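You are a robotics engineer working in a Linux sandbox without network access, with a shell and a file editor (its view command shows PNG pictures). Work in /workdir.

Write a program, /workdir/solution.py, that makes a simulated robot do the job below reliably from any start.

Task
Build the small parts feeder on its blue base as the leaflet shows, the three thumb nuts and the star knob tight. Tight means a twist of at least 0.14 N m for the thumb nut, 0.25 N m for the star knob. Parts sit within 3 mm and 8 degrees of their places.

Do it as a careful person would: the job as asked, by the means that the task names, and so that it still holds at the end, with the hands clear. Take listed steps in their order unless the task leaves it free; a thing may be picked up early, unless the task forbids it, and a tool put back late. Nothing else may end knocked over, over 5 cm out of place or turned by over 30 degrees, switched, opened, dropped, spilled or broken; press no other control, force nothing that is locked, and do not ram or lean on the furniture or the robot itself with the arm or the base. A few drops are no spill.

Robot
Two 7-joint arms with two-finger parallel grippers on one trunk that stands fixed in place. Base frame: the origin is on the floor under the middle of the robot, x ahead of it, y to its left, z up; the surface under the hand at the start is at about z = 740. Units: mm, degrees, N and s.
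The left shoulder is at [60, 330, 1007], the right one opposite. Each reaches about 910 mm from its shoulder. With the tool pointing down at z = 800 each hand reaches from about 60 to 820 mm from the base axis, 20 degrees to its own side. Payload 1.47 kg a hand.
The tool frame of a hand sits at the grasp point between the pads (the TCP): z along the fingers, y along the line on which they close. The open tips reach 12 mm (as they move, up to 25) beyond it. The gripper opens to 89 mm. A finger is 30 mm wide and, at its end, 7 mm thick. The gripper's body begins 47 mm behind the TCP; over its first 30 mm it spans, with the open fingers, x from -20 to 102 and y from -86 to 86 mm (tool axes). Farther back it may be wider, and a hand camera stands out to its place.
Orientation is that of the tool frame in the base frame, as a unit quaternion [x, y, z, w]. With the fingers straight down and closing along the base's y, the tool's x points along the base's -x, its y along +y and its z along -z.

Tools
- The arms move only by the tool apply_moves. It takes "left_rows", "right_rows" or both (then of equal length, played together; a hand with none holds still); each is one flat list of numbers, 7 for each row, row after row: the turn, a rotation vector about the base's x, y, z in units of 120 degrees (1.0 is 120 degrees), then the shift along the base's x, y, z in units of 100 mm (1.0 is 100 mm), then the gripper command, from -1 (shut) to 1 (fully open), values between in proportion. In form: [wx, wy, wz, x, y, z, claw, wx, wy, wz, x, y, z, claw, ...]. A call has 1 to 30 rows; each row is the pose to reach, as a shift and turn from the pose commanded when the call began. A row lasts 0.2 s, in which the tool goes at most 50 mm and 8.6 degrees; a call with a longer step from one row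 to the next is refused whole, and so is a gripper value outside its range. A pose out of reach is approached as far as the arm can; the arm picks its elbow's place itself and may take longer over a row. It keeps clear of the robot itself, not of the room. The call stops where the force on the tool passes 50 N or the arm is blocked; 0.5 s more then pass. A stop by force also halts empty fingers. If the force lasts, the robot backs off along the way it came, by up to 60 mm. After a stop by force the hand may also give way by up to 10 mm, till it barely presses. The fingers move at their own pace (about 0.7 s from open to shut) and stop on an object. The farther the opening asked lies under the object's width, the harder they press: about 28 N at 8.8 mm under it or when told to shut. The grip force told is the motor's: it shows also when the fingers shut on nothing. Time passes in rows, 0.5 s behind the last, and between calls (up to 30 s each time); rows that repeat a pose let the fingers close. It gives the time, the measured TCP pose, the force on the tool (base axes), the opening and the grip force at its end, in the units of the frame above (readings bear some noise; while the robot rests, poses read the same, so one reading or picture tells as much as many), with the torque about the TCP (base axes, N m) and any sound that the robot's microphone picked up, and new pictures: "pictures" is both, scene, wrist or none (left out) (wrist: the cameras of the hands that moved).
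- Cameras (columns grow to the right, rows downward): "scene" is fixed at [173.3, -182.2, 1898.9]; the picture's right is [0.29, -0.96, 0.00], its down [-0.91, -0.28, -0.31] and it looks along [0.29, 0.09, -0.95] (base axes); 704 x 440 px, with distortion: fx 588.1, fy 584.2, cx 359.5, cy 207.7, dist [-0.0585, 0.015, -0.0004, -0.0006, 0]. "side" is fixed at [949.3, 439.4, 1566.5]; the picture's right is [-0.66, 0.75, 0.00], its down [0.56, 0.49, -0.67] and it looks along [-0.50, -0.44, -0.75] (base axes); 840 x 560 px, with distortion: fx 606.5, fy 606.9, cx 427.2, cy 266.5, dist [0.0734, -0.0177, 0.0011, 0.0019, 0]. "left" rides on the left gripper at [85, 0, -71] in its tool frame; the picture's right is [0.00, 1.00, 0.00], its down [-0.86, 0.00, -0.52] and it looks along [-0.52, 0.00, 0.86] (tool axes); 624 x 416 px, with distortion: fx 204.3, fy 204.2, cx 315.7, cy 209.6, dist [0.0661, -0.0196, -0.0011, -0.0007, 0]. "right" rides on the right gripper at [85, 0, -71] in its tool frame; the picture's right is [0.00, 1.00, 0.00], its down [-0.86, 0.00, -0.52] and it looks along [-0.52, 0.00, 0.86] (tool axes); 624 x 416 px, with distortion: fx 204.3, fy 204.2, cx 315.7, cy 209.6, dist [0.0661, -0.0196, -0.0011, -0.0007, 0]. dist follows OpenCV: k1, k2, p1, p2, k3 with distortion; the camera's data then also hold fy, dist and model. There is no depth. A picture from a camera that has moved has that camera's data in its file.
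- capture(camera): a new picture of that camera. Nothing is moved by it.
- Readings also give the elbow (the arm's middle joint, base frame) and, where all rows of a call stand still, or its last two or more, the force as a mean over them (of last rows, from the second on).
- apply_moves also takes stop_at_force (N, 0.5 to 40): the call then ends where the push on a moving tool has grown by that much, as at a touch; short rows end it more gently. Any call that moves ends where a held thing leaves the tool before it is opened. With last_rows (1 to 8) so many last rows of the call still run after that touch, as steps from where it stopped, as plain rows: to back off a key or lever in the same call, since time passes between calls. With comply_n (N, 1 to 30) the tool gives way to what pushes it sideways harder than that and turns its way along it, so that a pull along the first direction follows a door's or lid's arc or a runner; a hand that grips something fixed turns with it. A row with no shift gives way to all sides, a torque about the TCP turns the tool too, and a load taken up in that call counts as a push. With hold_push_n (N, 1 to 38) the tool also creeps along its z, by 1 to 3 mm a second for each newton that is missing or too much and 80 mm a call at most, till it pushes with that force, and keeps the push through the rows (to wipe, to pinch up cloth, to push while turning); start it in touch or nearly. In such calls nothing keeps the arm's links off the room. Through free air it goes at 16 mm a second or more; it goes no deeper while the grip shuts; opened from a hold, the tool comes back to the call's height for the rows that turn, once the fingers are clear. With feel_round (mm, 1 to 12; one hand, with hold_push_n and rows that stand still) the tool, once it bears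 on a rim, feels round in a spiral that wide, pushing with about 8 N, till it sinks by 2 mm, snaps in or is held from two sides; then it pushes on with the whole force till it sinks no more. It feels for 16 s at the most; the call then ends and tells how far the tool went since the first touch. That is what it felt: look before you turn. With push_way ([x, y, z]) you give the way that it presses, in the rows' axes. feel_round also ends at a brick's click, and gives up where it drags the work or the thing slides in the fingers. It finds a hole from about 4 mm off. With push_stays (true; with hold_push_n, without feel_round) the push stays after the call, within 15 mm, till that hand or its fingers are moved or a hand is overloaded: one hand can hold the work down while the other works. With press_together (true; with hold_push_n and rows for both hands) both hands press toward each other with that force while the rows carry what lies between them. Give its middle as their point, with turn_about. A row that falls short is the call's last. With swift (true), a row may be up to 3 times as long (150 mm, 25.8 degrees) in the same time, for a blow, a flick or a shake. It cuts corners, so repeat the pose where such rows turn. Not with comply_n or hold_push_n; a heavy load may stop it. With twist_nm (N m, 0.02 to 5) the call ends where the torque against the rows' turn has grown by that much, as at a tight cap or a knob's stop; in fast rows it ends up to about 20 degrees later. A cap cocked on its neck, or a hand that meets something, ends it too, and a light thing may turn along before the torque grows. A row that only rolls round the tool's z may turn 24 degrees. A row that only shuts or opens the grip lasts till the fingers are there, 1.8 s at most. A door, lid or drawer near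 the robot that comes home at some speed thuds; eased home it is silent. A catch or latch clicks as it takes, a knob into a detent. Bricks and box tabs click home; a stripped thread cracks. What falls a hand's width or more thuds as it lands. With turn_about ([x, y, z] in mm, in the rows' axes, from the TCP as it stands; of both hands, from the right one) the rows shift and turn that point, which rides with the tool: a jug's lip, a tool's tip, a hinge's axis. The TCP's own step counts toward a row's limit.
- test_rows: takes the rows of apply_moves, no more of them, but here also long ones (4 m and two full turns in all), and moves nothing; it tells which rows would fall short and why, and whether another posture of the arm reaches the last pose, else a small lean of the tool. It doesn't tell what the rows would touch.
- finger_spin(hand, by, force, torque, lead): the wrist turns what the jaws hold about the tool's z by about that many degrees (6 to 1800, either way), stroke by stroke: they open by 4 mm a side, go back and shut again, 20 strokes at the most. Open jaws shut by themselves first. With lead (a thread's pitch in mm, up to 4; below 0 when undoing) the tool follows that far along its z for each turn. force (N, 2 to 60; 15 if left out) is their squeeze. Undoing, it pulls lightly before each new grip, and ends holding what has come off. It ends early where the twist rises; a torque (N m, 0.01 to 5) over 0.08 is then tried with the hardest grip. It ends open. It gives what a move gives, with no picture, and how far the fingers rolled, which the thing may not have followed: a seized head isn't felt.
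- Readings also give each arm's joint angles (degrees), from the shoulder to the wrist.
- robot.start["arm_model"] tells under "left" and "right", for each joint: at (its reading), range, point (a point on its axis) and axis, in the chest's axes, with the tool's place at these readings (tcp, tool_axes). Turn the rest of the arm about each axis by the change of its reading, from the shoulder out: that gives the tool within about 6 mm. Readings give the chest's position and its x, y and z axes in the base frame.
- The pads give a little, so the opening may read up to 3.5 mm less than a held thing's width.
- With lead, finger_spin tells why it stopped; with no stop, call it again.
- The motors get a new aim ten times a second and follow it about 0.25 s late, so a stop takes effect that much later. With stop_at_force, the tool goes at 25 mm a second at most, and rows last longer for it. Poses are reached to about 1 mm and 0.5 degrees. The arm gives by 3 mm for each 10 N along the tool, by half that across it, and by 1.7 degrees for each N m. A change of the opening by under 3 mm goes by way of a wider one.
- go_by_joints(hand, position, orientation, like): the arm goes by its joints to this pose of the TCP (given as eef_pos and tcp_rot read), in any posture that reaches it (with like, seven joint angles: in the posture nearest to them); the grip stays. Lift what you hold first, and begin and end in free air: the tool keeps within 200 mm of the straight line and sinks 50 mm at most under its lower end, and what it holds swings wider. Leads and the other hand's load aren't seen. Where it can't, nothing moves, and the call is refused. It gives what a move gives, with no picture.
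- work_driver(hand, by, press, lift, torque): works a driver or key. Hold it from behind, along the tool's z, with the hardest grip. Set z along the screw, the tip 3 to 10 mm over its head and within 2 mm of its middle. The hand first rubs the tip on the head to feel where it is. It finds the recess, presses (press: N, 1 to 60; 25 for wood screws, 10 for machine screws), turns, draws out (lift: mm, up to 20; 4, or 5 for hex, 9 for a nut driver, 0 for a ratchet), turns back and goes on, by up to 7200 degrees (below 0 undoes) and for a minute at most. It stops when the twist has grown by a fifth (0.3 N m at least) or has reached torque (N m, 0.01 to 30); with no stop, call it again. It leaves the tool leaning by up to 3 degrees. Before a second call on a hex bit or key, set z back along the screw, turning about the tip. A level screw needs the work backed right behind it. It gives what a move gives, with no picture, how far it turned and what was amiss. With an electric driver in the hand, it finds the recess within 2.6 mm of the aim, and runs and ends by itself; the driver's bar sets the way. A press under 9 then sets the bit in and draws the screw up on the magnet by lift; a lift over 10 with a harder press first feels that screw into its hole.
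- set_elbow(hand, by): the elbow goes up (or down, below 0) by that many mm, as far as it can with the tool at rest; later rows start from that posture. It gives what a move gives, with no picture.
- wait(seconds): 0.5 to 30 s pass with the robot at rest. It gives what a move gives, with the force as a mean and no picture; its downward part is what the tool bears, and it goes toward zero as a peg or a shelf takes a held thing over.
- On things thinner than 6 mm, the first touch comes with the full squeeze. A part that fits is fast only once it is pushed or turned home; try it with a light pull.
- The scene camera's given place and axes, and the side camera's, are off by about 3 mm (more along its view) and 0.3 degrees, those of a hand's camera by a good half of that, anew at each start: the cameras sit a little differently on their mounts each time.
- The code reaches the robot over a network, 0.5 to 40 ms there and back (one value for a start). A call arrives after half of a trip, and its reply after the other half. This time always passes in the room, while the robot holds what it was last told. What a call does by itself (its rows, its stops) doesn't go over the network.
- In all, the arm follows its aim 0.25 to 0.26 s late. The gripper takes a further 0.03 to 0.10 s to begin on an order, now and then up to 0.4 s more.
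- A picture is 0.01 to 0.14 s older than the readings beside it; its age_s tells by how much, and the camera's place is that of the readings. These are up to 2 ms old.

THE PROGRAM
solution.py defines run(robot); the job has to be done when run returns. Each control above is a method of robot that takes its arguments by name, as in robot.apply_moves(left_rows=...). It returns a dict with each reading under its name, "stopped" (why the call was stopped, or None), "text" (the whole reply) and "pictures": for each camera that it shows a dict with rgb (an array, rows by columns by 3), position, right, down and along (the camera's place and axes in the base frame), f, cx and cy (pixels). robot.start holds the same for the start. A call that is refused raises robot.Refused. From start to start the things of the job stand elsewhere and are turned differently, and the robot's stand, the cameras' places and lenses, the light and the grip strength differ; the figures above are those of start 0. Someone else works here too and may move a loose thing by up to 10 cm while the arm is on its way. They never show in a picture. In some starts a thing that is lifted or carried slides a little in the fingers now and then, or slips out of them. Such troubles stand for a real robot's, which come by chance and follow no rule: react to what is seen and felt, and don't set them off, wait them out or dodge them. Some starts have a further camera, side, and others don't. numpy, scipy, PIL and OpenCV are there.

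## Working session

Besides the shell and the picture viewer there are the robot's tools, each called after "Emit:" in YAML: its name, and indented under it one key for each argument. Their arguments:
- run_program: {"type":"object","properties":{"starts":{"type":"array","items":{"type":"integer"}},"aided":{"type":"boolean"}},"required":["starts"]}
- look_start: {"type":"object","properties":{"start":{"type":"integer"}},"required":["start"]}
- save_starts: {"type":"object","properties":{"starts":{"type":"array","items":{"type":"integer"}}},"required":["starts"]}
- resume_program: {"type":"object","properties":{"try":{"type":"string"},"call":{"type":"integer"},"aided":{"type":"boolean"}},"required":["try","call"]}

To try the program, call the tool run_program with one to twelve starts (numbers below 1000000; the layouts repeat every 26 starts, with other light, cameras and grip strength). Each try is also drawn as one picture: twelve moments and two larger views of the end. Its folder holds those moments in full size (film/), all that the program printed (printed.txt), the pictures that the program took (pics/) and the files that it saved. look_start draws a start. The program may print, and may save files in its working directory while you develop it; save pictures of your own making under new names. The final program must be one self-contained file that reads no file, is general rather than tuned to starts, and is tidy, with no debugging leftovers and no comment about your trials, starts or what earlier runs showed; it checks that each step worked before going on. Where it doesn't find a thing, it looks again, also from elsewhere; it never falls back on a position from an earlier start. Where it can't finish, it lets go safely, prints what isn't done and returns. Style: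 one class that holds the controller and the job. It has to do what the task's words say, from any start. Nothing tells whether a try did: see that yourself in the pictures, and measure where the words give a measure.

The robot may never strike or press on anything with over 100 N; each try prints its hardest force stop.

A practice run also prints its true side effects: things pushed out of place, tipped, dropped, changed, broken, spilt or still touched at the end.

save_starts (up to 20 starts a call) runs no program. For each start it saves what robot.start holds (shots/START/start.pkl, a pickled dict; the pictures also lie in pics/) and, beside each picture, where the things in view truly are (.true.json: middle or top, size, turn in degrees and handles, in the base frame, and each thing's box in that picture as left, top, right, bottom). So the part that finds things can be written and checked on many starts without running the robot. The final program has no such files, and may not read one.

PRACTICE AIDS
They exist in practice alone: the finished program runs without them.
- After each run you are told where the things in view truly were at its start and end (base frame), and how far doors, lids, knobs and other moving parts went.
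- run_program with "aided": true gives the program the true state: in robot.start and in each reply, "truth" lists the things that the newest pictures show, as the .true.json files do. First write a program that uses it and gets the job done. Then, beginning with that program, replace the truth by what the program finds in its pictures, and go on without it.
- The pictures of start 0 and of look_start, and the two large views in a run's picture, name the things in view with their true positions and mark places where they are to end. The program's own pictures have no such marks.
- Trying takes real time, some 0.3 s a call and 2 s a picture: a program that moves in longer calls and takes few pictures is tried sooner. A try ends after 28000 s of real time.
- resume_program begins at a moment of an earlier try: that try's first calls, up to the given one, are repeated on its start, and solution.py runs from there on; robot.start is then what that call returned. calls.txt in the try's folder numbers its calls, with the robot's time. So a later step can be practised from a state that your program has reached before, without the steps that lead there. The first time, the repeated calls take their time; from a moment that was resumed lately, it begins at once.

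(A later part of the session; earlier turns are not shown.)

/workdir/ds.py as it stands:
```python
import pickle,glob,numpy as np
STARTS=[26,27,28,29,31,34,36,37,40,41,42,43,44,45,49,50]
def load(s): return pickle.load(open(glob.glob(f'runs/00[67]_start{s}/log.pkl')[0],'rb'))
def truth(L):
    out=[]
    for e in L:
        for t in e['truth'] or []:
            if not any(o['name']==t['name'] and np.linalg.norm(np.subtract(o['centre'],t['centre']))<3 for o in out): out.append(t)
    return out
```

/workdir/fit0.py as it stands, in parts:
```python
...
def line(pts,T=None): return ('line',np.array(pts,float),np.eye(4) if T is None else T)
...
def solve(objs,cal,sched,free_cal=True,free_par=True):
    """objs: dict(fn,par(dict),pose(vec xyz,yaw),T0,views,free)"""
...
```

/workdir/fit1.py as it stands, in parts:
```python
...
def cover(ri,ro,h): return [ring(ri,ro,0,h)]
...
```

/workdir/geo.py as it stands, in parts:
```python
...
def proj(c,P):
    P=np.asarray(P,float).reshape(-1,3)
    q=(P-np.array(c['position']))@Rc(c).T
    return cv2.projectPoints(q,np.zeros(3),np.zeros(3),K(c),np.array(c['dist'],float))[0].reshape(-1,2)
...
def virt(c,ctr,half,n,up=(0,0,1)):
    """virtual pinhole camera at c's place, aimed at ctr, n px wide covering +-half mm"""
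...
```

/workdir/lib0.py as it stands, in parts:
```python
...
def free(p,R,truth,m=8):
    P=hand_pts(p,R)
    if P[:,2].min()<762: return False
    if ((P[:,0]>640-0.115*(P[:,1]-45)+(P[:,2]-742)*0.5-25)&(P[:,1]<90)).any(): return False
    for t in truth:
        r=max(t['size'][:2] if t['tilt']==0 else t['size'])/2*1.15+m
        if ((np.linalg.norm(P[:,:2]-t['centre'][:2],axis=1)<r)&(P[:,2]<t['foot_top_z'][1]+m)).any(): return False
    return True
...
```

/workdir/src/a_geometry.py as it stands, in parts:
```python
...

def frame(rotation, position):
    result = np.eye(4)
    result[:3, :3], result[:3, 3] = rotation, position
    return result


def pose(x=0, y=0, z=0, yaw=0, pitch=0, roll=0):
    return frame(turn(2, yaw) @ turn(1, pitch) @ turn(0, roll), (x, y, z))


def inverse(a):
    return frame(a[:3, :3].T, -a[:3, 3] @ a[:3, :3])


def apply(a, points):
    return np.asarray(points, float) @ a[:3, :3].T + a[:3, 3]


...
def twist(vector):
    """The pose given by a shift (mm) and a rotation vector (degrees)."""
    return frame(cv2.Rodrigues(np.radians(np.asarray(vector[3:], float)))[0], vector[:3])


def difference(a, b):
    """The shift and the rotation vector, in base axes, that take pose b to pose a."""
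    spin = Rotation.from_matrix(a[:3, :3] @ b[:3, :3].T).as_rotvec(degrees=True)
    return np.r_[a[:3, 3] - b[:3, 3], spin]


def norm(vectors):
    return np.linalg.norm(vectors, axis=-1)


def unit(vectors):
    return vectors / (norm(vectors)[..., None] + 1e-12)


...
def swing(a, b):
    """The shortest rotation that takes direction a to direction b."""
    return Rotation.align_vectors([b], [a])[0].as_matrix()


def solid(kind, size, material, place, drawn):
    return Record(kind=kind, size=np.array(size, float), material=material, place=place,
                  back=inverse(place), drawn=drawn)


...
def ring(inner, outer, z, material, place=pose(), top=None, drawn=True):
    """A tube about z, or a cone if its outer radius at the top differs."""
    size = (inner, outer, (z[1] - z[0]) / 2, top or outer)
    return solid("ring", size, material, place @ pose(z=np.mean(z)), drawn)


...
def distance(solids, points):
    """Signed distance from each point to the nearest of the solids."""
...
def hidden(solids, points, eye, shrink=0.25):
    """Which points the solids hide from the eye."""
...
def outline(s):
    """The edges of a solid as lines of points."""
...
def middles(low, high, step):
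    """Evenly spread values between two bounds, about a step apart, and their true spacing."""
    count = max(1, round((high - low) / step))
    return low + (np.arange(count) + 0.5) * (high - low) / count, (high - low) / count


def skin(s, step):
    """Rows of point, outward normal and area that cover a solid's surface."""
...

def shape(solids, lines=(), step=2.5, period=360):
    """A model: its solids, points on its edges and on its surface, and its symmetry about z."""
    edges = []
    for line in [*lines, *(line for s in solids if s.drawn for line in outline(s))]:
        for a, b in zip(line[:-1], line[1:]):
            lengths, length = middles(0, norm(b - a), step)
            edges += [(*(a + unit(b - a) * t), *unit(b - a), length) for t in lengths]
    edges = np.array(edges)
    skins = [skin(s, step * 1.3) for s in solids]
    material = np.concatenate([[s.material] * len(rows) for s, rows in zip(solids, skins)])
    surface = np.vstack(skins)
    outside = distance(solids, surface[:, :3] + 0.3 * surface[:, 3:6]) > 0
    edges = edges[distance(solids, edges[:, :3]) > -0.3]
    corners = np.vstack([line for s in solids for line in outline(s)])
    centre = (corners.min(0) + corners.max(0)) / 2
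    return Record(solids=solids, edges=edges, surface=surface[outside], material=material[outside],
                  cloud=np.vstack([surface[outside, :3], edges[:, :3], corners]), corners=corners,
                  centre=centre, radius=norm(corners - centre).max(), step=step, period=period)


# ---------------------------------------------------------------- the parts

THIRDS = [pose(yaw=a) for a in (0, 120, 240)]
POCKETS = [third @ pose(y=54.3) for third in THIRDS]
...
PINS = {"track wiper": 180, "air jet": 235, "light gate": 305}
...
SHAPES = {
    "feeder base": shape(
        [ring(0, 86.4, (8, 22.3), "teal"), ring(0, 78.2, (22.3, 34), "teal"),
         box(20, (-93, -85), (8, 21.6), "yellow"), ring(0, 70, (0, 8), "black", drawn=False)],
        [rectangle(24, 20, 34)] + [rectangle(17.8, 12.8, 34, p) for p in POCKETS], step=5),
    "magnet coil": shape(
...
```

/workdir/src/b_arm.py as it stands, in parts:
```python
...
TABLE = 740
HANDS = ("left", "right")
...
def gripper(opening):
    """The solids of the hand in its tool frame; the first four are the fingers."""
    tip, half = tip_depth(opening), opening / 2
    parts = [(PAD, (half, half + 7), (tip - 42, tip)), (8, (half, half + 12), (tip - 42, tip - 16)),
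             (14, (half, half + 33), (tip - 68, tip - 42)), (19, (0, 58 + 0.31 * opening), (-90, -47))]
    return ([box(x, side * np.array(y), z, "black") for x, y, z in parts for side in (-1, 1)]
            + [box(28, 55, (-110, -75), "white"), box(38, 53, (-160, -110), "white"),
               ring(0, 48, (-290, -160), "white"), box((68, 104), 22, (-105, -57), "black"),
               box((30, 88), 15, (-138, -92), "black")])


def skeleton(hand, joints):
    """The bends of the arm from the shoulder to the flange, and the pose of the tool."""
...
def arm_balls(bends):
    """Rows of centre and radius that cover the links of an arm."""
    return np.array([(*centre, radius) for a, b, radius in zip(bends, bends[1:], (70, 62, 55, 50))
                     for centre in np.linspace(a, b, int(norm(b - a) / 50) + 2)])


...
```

View /workdir/v/a.png

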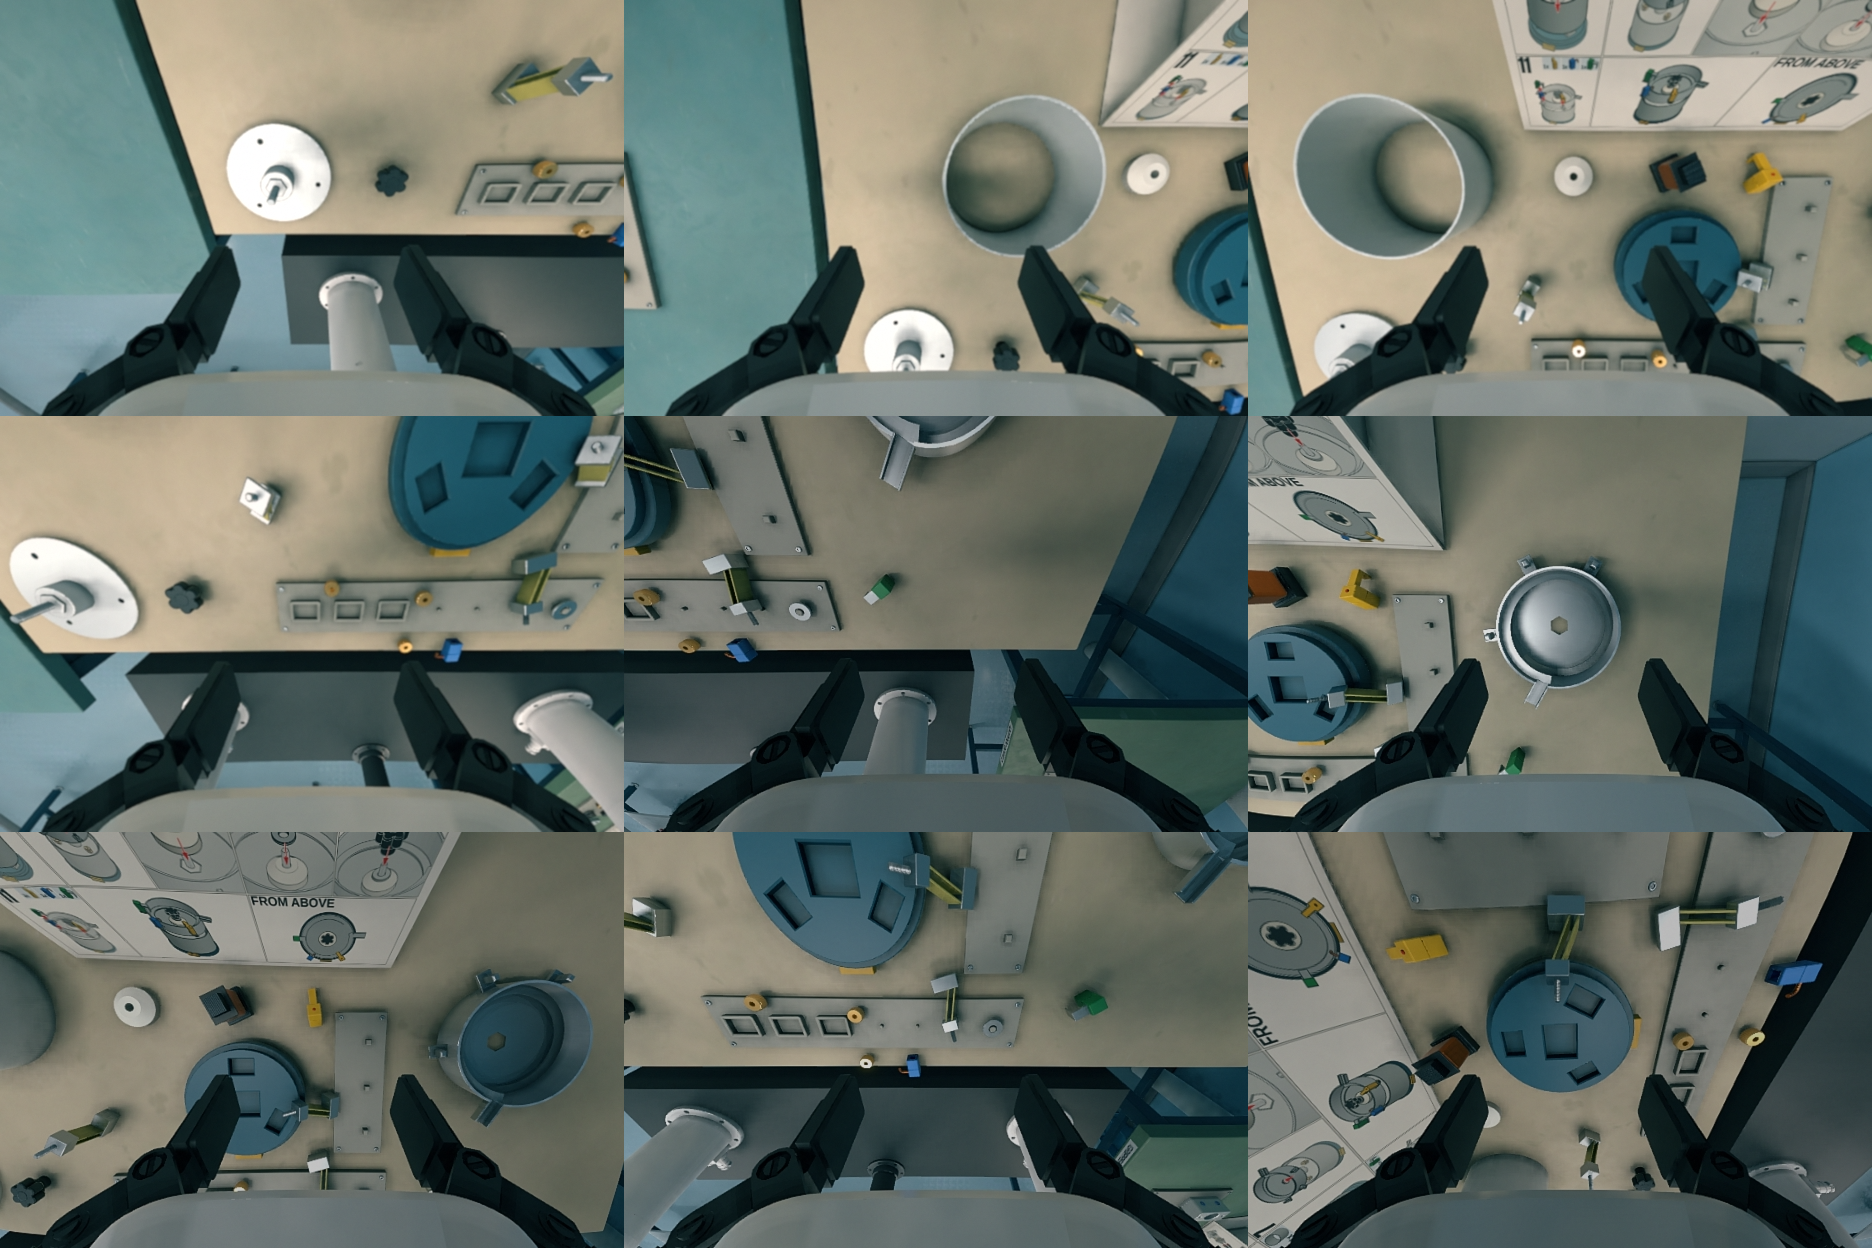

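```bash
cd /workdir && python3 - <<'E'
s=open('src/a_geometry.py').read()
old=s[s.index('def shape(solids'):s.index('# ---------------------------------------------------------------- the parts')]
new='''def edge_rows(line, step, normal=(0, 0, 0), sideways=(0, 0, 0)):
    """Rows of point, direction and length along a line, and two vectors that tell when it is a silhouette."""
    rows = []
    for a, b in zip(line[:-1], line[1:]):
        lengths, length = middles(0, norm(b - a), step)
        rows += [(*(a + unit(b - a) * t), *unit(b - a), length, *normal, *sideways) for t in lengths]
    return rows


def flank_rows(s, step):
    """Edge rows for the lines along a ring's outer wall, any of which may become its silhouette."""
    _, outer, half, top = s.size
    rows, count = [], int(12 + outer)
    for yaw in np.arange(count) * 360 / count:
        place = s.place @ pose(yaw=yaw)
        normal = place[:3, :3] @ (1, 0, (outer - top) / (2 * half))
        rows += edge_rows(apply(place, [(outer, 0, -half), (top, 0, half)]), step, normal,
                          place[:3, 1] * np.tan(np.pi / count))
    return rows


def shape(solids, lines=(), step=2.5, period=360):
    """A model: its solids, points on its edges and on its surface, and its symmetry about z."""
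    drawn = [s for s in solids if s.drawn]
    edges = [row for line in [*lines, *(line for s in drawn for line in outline(s))] for row in edge_rows(line, step)]
    edges = np.array(edges + [row for s in drawn if s.kind == "ring" for row in flank_rows(s, step)])
    edges = edges[distance(solids, edges[:, :3]) > -0.3]
    skins = [skin(s, step * 1.3) for s in solids]
    material = np.concatenate([[MATERIALS.index(s.material)] * len(rows) for s, rows in zip(solids, skins)])
    surface = np.c_[np.vstack(skins), material]
    surface = surface[distance(solids, surface[:, :3] + 0.3 * surface[:, 3:6]) > 0]
    corners = np.vstack([line for s in solids for line in outline(s)])
    centre = (corners.min(0) + corners.max(0)) / 2
    cloud = np.vstack([surface[:, :3], edges[norm(edges[:, 7:10]) == 0, :3], corners])
    return Record(solids=solids, edges=edges, surface=surface, cloud=cloud, corners=corners, centre=centre,
                  radius=norm(corners - centre).max(), period=period, aspects={})


def exposed(model, eye, blockers=(), place=pose()):
    """The model's edge and surface rows that an eye (in the model's frame) sees past the blockers."""
    edges, surface = model.edges, model.surface
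    way = eye - edges[:, :3]
    edges = edges[np.abs((way * edges[:, 7:10]).sum(1)) <= np.abs((way * edges[:, 10:]).sum(1))]
    surface = surface[((eye - surface[:, :3]) * surface[:, 3:6]).sum(1) > 0]
    points = np.vstack([edges[:, :3], surface[:, :3]])
    seen = ~(hidden(model.solids, points, eye) | hidden(blockers, apply(place, points), apply(place, eye)))
    return edges[seen[:len(edges)]], surface[seen[len(edges):]]


'''
s=s.replace(old,new)
s=s.replace('THIRDS = [','''MATERIALS = ["teal", "yellow", "black", "copper", "steel", "olive", "brass", "pale", "white", "green", "blue", "grey", "paper", "table"]
THIRDS = [''')
open('src/a_geometry.py','w').write(s)
E
cat > src/c_camera.py <<'E'


# ---------------------------------------------------------------- pictures


def project(view, points):
    """The pixels at which a view shows points of the base frame, and the points' depths."""
    local = ((points - view.pose[:3, 3]) @ view.pose[:3, :3]).astype(np.float32)
    depth = np.maximum(local[..., 2], 1e-3)
    x, y = local[..., 0] / depth, local[..., 1] / depth
    k1, k2, p1, p2, _ = view.dist
    square = np.minimum(x * x + y * y, 3.6)
    gain = 1 + square * (k1 + k2 * square) + 2 * np.clip(p1 * y + p2 * x, -0.02, 0.02)
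    return np.stack([(x * gain + p2 * square) * view.fx + view.cx, (y * gain + p1 * square) * view.fy + view.cy], -1), depth


def sample(image, pixels, method=cv2.INTER_LINEAR):
    """An image's values at the pixels; zero outside it."""
    if pixels.size == 0:
        return np.zeros(pixels.shape[:-1] + image.shape[2:], image.dtype)
    table = np.clip(pixels, -1e4, 1e4).astype(np.float32).reshape(-1, pixels.shape[-2], 2)
    return cv2.remap(image, table, None, method).reshape(pixels.shape[:-1] + image.shape[2:])


def bare_view(camera, picture):
    """A picture's lens and place."""
    axes = Rotation.from_matrix(np.array([picture[key] for key in ("right", "down", "along")]).T).as_matrix()
    given = frame(axes, picture["position"])
    return Record(camera=camera, rgb=picture["rgb"], given=given, pose=given, fx=float(picture["f"]),
                  fy=float(picture.get("fy", picture["f"])), cx=float(picture["cx"]), cy=float(picture["cy"]),
                  dist=[float(k) for k in picture.get("dist", [0] * 5)])


def table_colour(view):
    """The colour of the table top as this camera shows it."""
    grid = np.stack(np.meshgrid(np.arange(280, 750, 8), np.arange(-450, 450, 8), [TABLE]), -1)[:, :, 0]
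    colours = sample(view.rgb, project(view, grid)[0]).reshape(-1, 3).astype(float)
    colours = colours[colours[:, 1] > 50]
    warmth = colours[:, 0] / (colours[:, 2] + 1)
    return np.median(colours[warmth > np.percentile(warmth, 55)], 0)


def free_pixels(view, solids):
    """1 where none of the solids shows in the picture, else 0."""
    height, width = view.rgb.shape[:2]
    grid = np.stack(np.meshgrid(np.arange(1.5, width, 4), np.arange(1.5, height, 4)), -1)
    lens = np.array([(view.fx, 0, view.cx), (0, view.fy, view.cy), (0, 0, 1)])
    rays = cv2.undistortPoints(grid.reshape(-1, 1, 2), lens, np.array(view.dist))[:, 0]
    far = apply(view.pose, unit(np.c_[rays, np.ones(len(rays))]) * 2000)
    covered = hidden(solids, far, view.pose[:3, 3], shrink=-1).reshape(grid.shape[:2])
    return 1 - cv2.resize(covered.astype(np.float32), (width, height), interpolation=cv2.INTER_NEAREST)


def colour_features(rgb, table):
    """Redness, blueness and brightness against the table's, as logarithms."""
    log = np.log(rgb / table + 0.05)
    return np.stack([log[..., 0] - log[..., 1], log[..., 2] - log[..., 1], log[..., 1]], -1)


def develop(view, table, solids):
    """Add to a view its colour bins, gradients and edge field, leaving out what the solids cover."""
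    view.free = free_pixels(view, solids)
    smooth = cv2.GaussianBlur(view.rgb.astype(np.float32), (0, 0), 0.6)
    bins = ((colour_features(smooth, table) - COLOUR_SPAN[0]) / np.ptp(COLOUR_SPAN, axis=0) * BINS).astype(int)
    view.bins = ((1 + np.clip(bins, 0, BINS - 1) @ (BINS ** 2, BINS, 1)) * view.free).astype(np.float32)
    smooth /= table.astype(np.float32)
    level = cv2.blur(smooth.mean(2), (9, 9))[..., None] + 0.2
    view.dx, view.dy = (cv2.Sobel(smooth, -1, i, 1 - i, scale=1 / 8) / level for i in (1, 0))
    field = np.stack([(view.dx ** 2 - view.dy ** 2).mean(2), 2 * (view.dx * view.dy).mean(2)], -1)
    power = norm(field) + 1e-9
    ridge = power / cv2.dilate(power, np.ones((3, 3)))
    view.fields = {0: field * (view.free * ridge / (power + FAINT_EDGE ** 2))[..., None]}
    return view


def edge_field(view, blur):
    """Edge strength times the cosine and sine of twice its direction, spread over about blur pixels."""
    level = max(0, round(2 * np.log2(max(blur, 0.1)) + 1))
    if level not in view.fields:
        sigma = 2 ** (level / 2 - 0.5)
        view.fields[level] = cv2.GaussianBlur(view.fields[0], (0, 0), sigma) * np.float32(np.hypot(1, sigma))
    return view.fields[level]


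def steps_in_picture(view, points, directions):
    """The pixels of points, and how far they move for a mm along the directions."""
    pixels = project(view, points)[0]
    return pixels, project(view, points + directions)[0] - pixels


def find_edges(view, points, directions, reach):
    """For points on a model's edges: the picture's normal there, the way along it to the
    nearest edge that runs alike, and how sure that is. Reach is in pixels."""
    pixels, tangent = steps_in_picture(view, points, directions)
    tangent = unit(tangent)
    normal = tangent[:, ::-1] * (-1, 1)
    offsets = np.linspace(-2 * reach - 1, 2 * reach + 1, 8 + 2 * round(4 * reach))
    probes = pixels[:, None] + normal[:, None] * offsets[:, None]
    dx, dy = sample(view.dx, probes, cv2.INTER_CUBIC), sample(view.dy, probes, cv2.INTER_CUBIC)
    across, along = (norm(dx * v[:, None, :1] + dy * v[:, None, 1:]) for v in (normal, tangent))
    left, middle, right = across[:, :-2], across[:, 1:-1], across[:, 2:]
    peak = (middle >= left) & (middle > right)
    fine = offsets[1:-1] + (offsets[1] - offsets[0]) * peak * (right - left) / (2 * np.maximum(2 * middle - left - right, 1e-9))
    strength = np.maximum(middle - 2 * along[:, 1:-1], 0)
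    weight = peak * strength / (strength + 3 * FAINT_EDGE) * np.exp(-0.5 * (fine / reach) ** 2) * sample(view.free, probes)[:, 1:-1]
    best = np.arange(len(points)), weight.argmax(1)
    return normal, fine[best], weight[best]


def refine(model, start, views, reaches=(4, 2.5, 1.5, 1, 0.7), leeway=(20,) * 6, blockers=(), mounts=None):
    """Fit a model's pose to the edges in the views, searching so many mm from them round by round.
    Leeway is how far (mm, degrees, the model's axes) it is expected to lie from the start.
    Given the cameras' mounts, it corrects these as well."""
    cameras = sorted({view.camera for view in views}) if mounts else []
    prior = 1 / np.r_[leeway, [3, 3, 3, 0.3, 0.3, 0.3] * len(cameras)] ** 2
    pivot, total = pose(*model.centre), np.zeros(len(prior))
    for round_, reach in enumerate(reaches):
        place = start @ pivot @ twist(total[:6]) @ inverse(pivot)
        if round_ % 3 == 0:
            shown = [exposed(model, apply(inverse(place), view.pose[:3, 3]), blockers, place)[0] for view in views]
        normal_matrix, pull = np.diag(prior), -prior * total
        for view, edges in zip(views, shown):
            points = apply(place, edges[:, :3])
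            local = apply(inverse(view.pose), points)
            depth = np.maximum(local[:, 2:], 20)
            scale = view.fx / np.median(depth) if len(depth) else 1
            pixels = np.clip(reach * scale, 0.7, 6)
            normal, miss, weight = find_edges(view, points, edges[:, 3:6] @ place[:3, :3].T, pixels)
            slope = np.c_[normal, -(normal * local[:, :2]).sum(1) / depth[:, 0]] * view.fx / depth
            own = slope @ view.pose[:3, :3].T @ place[:3, :3]
            jacobian = np.zeros((len(points), len(prior)))
            jacobian[:, :6] = np.c_[own, np.radians(np.cross(edges[:, :3] - model.centre, own))]
            if cameras:
                first = 6 + 6 * cameras.index(view.camera)
                jacobian[:, first:first + 6] = -np.c_[slope, np.radians(np.cross(local, slope))]
            weight = weight * np.minimum(edges[:, 6] * scale / 3, 1) / (1 + (2 * miss / pixels) ** 2)
            normal_matrix += jacobian.T @ (jacobian * weight[:, None])
            pull += jacobian.T @ (miss * weight)
        total += np.linalg.solve(normal_matrix, pull)
        for view in views if cameras else ():
            first = 6 + 6 * cameras.index(view.camera)
            view.pose = view.given @ mounts[view.camera] @ twist(total[first:first + 6])
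    for camera, change in zip(cameras, total[6:].reshape(-1, 6)):
        mounts[camera] = mounts[camera] @ twist(change)
    return start @ pivot @ twist(total[:6]) @ inverse(pivot)
E
cat > vdev.py <<'E'
# offline helpers (development only)
import numpy as np, cv2, time, os, sys
for f in ('a_geometry','b_arm','c_camera'):
    exec(open(f'/workdir/src/{f}.py').read())
if os.path.exists('/workdir/src/d_search.py'): exec(open('/workdir/src/d_search.py').read())
if 'BINS' not in globals():
    BINS=32; COLOUR_SPAN=np.array([(-1.6,-1.6,-2.6),(1.2,1.6,0.9)]); FAINT_EDGE=0.02
import ds, geo
np.set_printoptions(suppress=True,precision=2,linewidth=200)
def robot_solids(st,cam):
    out=[]
    for h in HANDS:
        T=frame(Rotation.from_quat(st[h+'_tcp_rot']).as_matrix(),st[h+'_eef_pos'])
        g=gripper(min(st[h+'_opening'],89))
        if h==cam: g=g[:10]
        out+=[solid(s.kind,s.size,s.material,T@s.place,False) for s in g]
        b=skeleton(h,st[h+'_joint angles'])[0]
        if h!=cam: out+=[ring(0,65,(-50,norm(q-p)+50),'white',frame(swing((0,0,1),q-p),p)) for p,q in zip(b,b[1:])]
    return out
def views_of(s):
    L=ds.load(s);ref={};V=[]
    for e in L:
        v=bare_view(e['cam'],e['pic']);v.tag=e['tag'];v.st=e['st']
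        if e['tag']=='survey' or e['cam'] in('scene','side'): ref.setdefault(e['cam'],[]).append(table_colour(v))
        V.append(v)
    ref={k:np.median(r,0) for k,r in ref.items()}
    for v in V: develop(v,ref[v.camera],robot_solids(v.st,v.camera));v.ref=ref[v.camera]
    return V,ds.truth(L)
def true_pose(t):
    n={'small feeder bowl':'feeder bowl'}.get(t['name'],t['name']);m=SHAPES[n]
    yaw=t['yaw']+(180 if n in PINS else 0)
    return n,pose(*t['centre'],yaw=yaw)@pose(*-m.centre)
def draw(v,items,ctr,half,n=260):
    c=dict(position=v.pose[:3,3],right=v.pose[:3,0],down=v.pose[:3,1],along=v.pose[:3,2],f=v.fx,fy=v.fy,cx=v.cx,cy=v.cy,dist=np.array(v.dist),rgb=v.rgb)
    w=geo.virt(c,ctr,half,n,up=(1,0.01,0.3));im=np.ascontiguousarray(w['rgb'])
    for m,T in items:
        e=exposed(m,apply(inverse(T),v.pose[:3,3]))[0]
        if len(e):
            for u in geo.proj(w,apply(T,e[:,:3])): cv2.circle(im,tuple(np.clip(np.round(u*8),-1e5,1e5).astype(int)),7,(255,0,0),-1,cv2.LINE_AA,3)
    return im
def overlay(v,items,scale=1):
    im=cv2.resize(v.rgb,None,fx=scale,fy=scale,interpolation=cv2.INTER_CUBIC)
    for m,T in items:
        e=exposed(m,apply(inverse(T),v.pose[:3,3]))[0]
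        for u in (project(v,apply(T,e[:,:3]))[0]+.5)*scale-.5: cv2.circle(im,tuple(np.clip(np.round(u*8),-1e5,1e5).astype(int)),5,(255,0,0),-1,cv2.LINE_AA,3)
    return im
E
python3 - <<'E'
from vdev import *
t=time.time();V,T=views_of(40);print('views',time.time()-t,{v.camera:v.ref for v in V})
def show(v):
    f=v.fields[0];h=(np.arctan2(f[...,1],f[...,0])/np.pi*90+90);m=norm(f)
    return cv2.cvtColor(np.dstack([h,200+0*h,np.clip(m*255,0,255)]).astype(np.uint8),cv2.COLOR_HSV2RGB)
def msk(v): return (v.rgb*(.4+.6*v.free[...,None])+(1-v.free[...,None])*[80,0,0]).astype(np.uint8)
geo.wr('v/a.png',geo.grid([msk(V[6]),show(V[6]),msk(V[16]),show(V[16]),msk(V[0])[:416,:624],show(V[0])[:416,:624]],2))
E
```

```text
views 5.663607835769653 {'scene': array([159., 162., 144.]), 'right': array([129. , 125.5, 108. ]), 'left': array([172. , 159.5, 134. ]), 'side': array([150., 146., 123.])}
```

View /workdir/v/a.png

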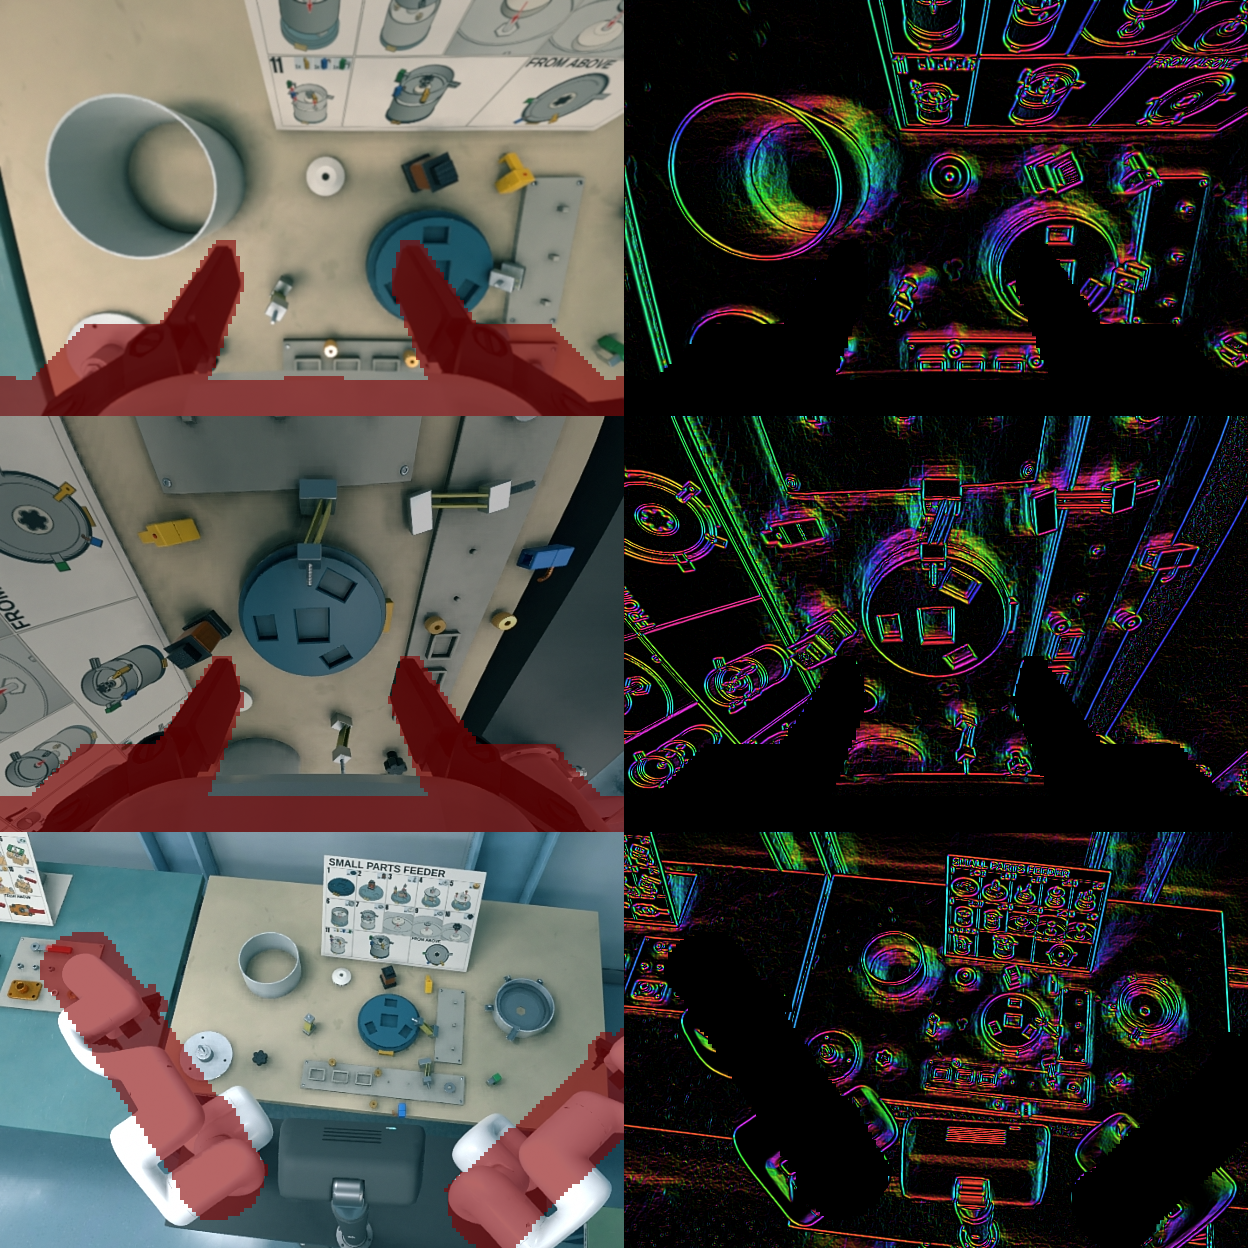

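```bash
cd /workdir && python3 - <<'E'
s=open('src/c_camera.py').read()
old=s[s.index("    power = norm(field) + 1e-9"):s.index("    return view\n\n\ndef edge_field")]
new='''    strength = np.sqrt(norm(field)) + 1e-6
    crisp = (strength - cv2.blur(cv2.erode(strength, np.ones((5, 5))), (5, 5))).clip(0) ** 2
    ridge = (strength / cv2.dilate(strength, np.ones((3, 3)))) ** 2
    view.fields = {0: field * (view.free * ridge * crisp / (crisp + FAINT_EDGE ** 2) / strength ** 2)[..., None]}
'''
open('src/c_camera.py','w').write(s.replace(old,new))
s=open('src/b_arm.py').read()
s=s.replace("(19, (0, 58 + 0.31 * opening), (-90, -47))","(22, (0, 58 + 0.31 * opening), (-90, -47))").replace("(70, 62, 55, 50)","(90, 80, 58, 50)")
open('src/b_arm.py','w').write(s)
s=open('vdev.py').read().replace("ring(0,65,(-50,norm(q-p)+50)","ring(0,85,(-50,norm(q-p)+50)");open('vdev.py','w').write(s)
E
cat > boot.py <<'E'
from vdev import *
import pickle
out={}
for s in ds.STARTS[int(sys.argv[1])::2]:
    V,T=views_of(s);t0=time.time()
    n,B=true_pose([t for t in T if t['name']=='feeder base'][0]);B=frame(B[:3,:3],B[:3,3]);
    mounts={v.camera:np.eye(4) for v in V}
    W=[v for v in V if v.tag=='base']
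    B1=refine(SHAPES[n],B,W,(4,3,2,1.5,1,.7,.7),leeway=(20,20,20,1,1,20),mounts=mounts)
    for v in V: v.pose=v.given@mounts[v.camera]
    S=[v for v in V if v.camera in('scene','side')]
    refine(SHAPES[n],B1,S,(12,8,5,3,2,1),leeway=(.01,)*6,mounts=mounts)
    print(s,'base',difference(B1,B),'L',difference(mounts['left'],np.eye(4)),'R',difference(mounts['right'],np.eye(4)),round(time.time()-t0,2))
    fits=[]
    for t in T:
        if t['tilt']>1: continue
        n,P=true_pose(t);m=SHAPES[n]
        if n=='feeder bowl': P=P@pose(*m.centre)@pose(-4.5,4.4,-22)
        c=apply(P,m.centre)
        W=sorted([v for v in V if v.camera in HANDS and sample(v.free,project(v,c[None])[0])[0]>.5],key=lambda v:norm(v.pose[:3,3]-c))[:7]
        P1=refine(m,P,W,(2,1.5,1,.7),leeway=(3,3,3,1,1,5 if m.period else .01))
        cols=[]
        for v in W+S:
            su=exposed(m,apply(inverse(P1),v.pose[:3,3]))[1];uv=project(v,apply(P1,su[:,:3]))[0]
            w=su[:,6]*(unit(apply(inverse(P1),v.pose[:3,3])-su[:,:3])*su[:,3:6]).sum(1)*(sample(v.free,uv)>.9)
            f=colour_features(sample(cv2.GaussianBlur(v.rgb.astype(np.float32),(0,0),.6),uv),v.ref)
            cols.append(np.c_[f,su[:,7],w*(v.camera in HANDS or .3)][w>0])
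        fits.append((n,P,P1,np.vstack(cols) if cols else np.zeros((0,5)),len(W)))
    tab=[]
    for v in V:
        g=np.stack(np.meshgrid(np.arange(300,700,10),np.arange(-400,400,10),[740]),-1)[:,:,0].reshape(-1,3)
        g=g[np.all([norm(g[:,:2]-t['centre'][:2])>max(t['size'])*.5+25 for t in T],0)]
        uv=project(v,g)[0];tab.append(colour_features(sample(v.rgb.astype(np.float32),uv),v.ref)[sample(v.free,uv)>.9])
    out[s]=dict(mounts=mounts,base=B1,fits=fits,tab=np.vstack(tab))
pickle.dump(out,open(f'boot{sys.argv[1]}.pkl','wb'))
E
export OMP_NUM_THREADS=1 OPENBLAS_NUM_THREADS=1; (python3 boot.py 0 & python3 boot.py 1; wait); python3 - <<'E'
from vdev import *
import pickle,collections
O={**pickle.load(open('boot0.pkl','rb')),**pickle.load(open('boot1.pkl','rb'))}
D=collections.defaultdict(list)
for s,o in O.items():
    for n,P,P1,c,k in o['fits']:
        d=difference(P1,P);D[n].append(np.r_[d[:2]@P[:2,:2],d[2:]])
for n,d in D.items(): print(n,len(d),np.median(d,0),np.std(d,0))
C=np.vstack([f[3] for o in O.values() for f in o['fits']]);tab=np.vstack([o['tab'] for o in O.values()])
ims=[]
for k,name in enumerate(MATERIALS):
    c=C[C[:,3]==k] if name!='table' else np.c_[tab,tab[:,:2]*0+1]
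    if len(c)==0: continue
    row=[]
    for i,j in((0,1),(2,0),(2,1)):
        h=np.histogram2d(c[:,j],c[:,i],100,[COLOUR_SPAN[:,j],COLOUR_SPAN[:,i]],weights=c[:,4])[0][::-1]
        im=cv2.resize((np.sqrt(h/h.max())*255).astype(np.uint8),(200,200),interpolation=0)
        x=int(-COLOUR_SPAN[0,i]/np.ptp(COLOUR_SPAN[:,i])*200);y=200-int(-COLOUR_SPAN[0,j]/np.ptp(COLOUR_SPAN[:,j])*200)
        im=np.dstack([im]*3);cv2.circle(im,(x,y),2,(255,0,0),-1);im[0]=im[:,0]=90;row.append(im)
    im=np.hstack(row);cv2.putText(im,name,(5,20),0,.6,(255,255,0));ims.append(im)
geo.wr('v/a.png',geo.grid(ims,2))
E
```

```text
27 base [-0.39 -0.07  0.43 -0.26 -0.13  0.25] L [-0.77  1.29 -2.28 -0.3   0.01  0.06] R [ 0.39  0.36 -3.62 -0.35  0.02  0.03] 0.48
29 base [ 0.34  0.4   1.27 -0.07  0.03 -0.14] L [-0.85  1.64 -2.34 -0.19 -0.1   0.03] R [-1.83  1.55 -5.44 -0.11  0.15  0.  ] 0.35
34 base [ 0.58  0.1  -1.25  0.02 -0.21  0.16] L [ 1.03  0.63  1.66  0.23 -0.11 -0.04] R [ 0.46 -2.53 -3.1  -0.55 -0.17  0.03] 0.42
37 base [-0.07  0.27  2.69  0.05  0.22  0.19] L [ 0.12  2.66 -1.82 -0.37  0.02  0.1 ] R [ 0.17  2.59 -6.3  -0.22  0.32  0.01] 0.41
41 base [ 0.6   0.02  0.35  0.01  0.03 -0.27] L [ 1.04  1.   -2.88  0.02  0.04  0.06] R [ 0.45  0.22 -1.44 -0.52 -0.07  0.08] 0.33
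43 base [ 0.04 -0.27 -0.75 -0.   -0.15 -0.26] L [ 0.35 -0.9  -1.09 -0.24  0.21 -0.03] R [-0.8   1.02 -1.02 -0.15 -0.12 -0.16] 0.39
45 base [ 0.22  0.05 -3.7   0.1   0.04 -0.27] L [ 1.3   0.1   1.64 -0.01 -0.16  0.04] R [ 1.54 -1.15  4.14 -0.16 -0.1  -0.01] 0.48
50 base [ 0.33  0.07  1.98  0.27  0.45 -0.38] L [-1.34  1.06 -3.38 -0.26  0.04 -0.04] R [-2.84  0.51 -2.83 -0.12  0.15  0.16] 0.42
26 base [-0.05  0.06 -4.38  0.21 -0.1   0.24] L [ 1.07 -2.03  1.43 -0.17  0.14 -0.  ] R [ 0.57 -2.63 -0.26 -0.2   0.13  0.14] 0.53
28 base [-0.1   0.02 -2.14  0.04  0.28  0.06] L [ 0.47 -1.48 -3.44 -0.18  0.11 -0.2 ] R [ 0.85 -0.16  0.83 -0.14  0.04  0.04] 0.24
31 base [-0.05  0.11  0.76  0.09  0.06  0.03] L [ 0.95  3.23 -3.63  0.15 -0.11  0.02] R [-0.89  1.1  -1.69 -0.16  0.01  0.05] 0.33
36 base [-0.23  0.78 -4.86  0.06 -0.23  0.15] L [ 0.73 -2.41 -2.57 -0.07 -0.06 -0.23] R [ 0.87 -2.15  2.55 -0.19 -0.19  0.17] 0.43
40 base [-0.2   0.27  1.26  0.08  0.14  0.16] L [-0.24 -0.05 -3.36 -0.26 -0.01  0.12] R [-0.08  2.01 -6.6  -0.03  0.18  0.  ] 0.4
42 base [-0.15  0.13 -3.68  0.11 -0.01 -0.04] L [-0.45 -1.39  3.6  -0.19  0.1  -0.06] R [ 0.95 -1.66 -0.9  -0.12 -0.04  0.08] 0.4
44 base [-0.01  0.84 -1.18  0.34  0.08 -0.12] L [-0.67  0.42 -1.27 -0.39  0.07 -0.  ] R [-0.35 -0.65 -1.34 -0.16  0.11 -0.07] 0.42
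49 base [0.6  0.34 0.73 0.02 0.19 0.13] L [-0.1   0.25 -1.01 -0.23  0.1  -0.02] R [ 0.86  1.13 -3.91  0.03  0.15  0.07] 0.46
feeder base 16 [-0.1   0.04 -0.21  0.05  0.01 -0.01] [0.27 0.25 2.   0.12 0.19 0.18]
magnet coil 16 [ 0.11  0.1   0.51  0.14 -0.04 -0.1 ] [0.52 0.61 1.03 0.41 0.53 0.38]
spring pack 40 [ 0.19  0.15  0.19  0.04  0.02 -0.09] [0.47 0.46 1.22 0.36 0.28 0.96]
drive plate 16 [-0.12 -0.15  1.03  0.08 -0.05 -0.59] [0.63 0.67 1.36 0.18 0.31 0.38]
drive cover 16 [-0.09 -0.05  0.58 -0.03  0.19  0.  ] [0.46 0.72 0.96 0.24 0.24 0.  ]
feeder bowl 16 [ 0.32  0.23  0.02  0.15 -0.02 -0.12] [0.59 0.4  0.81 0.28 0.24 0.23]
centre cone 16 [ 0.04  0.11  0.33  0.4   0.06 -0.  ] [0.7  0.64 1.78 0.32 0.28 0.  ]
clamp washer 16 [-0.17  0.36  0.28  0.    0.03  0.  ] [0.41 0.43 0.73 0.3  0.17 0.  ]
track wiper 13 [ 0.06  0.03  0.69 -0.16 -0.    0.15] [0.78 0.85 1.98 0.52 0.43 0.9 ]
air jet 10 [ 0.15 -0.02  0.11 -0.11 -0.01  0.11] [0.49 0.64 1.41 0.16 0.28 0.86]
thumb nut 38 [ 0.12  0.19  0.34  0.01  0.01 -0.  ] [0.62 0.48 1.42 0.13 0.12 0.  ]
light gate 12 [-0.18  0.29 -0.63 -0.01 -0.04  0.62] [0.64 0.54 1.32 0.43 0.42 0.52]
```

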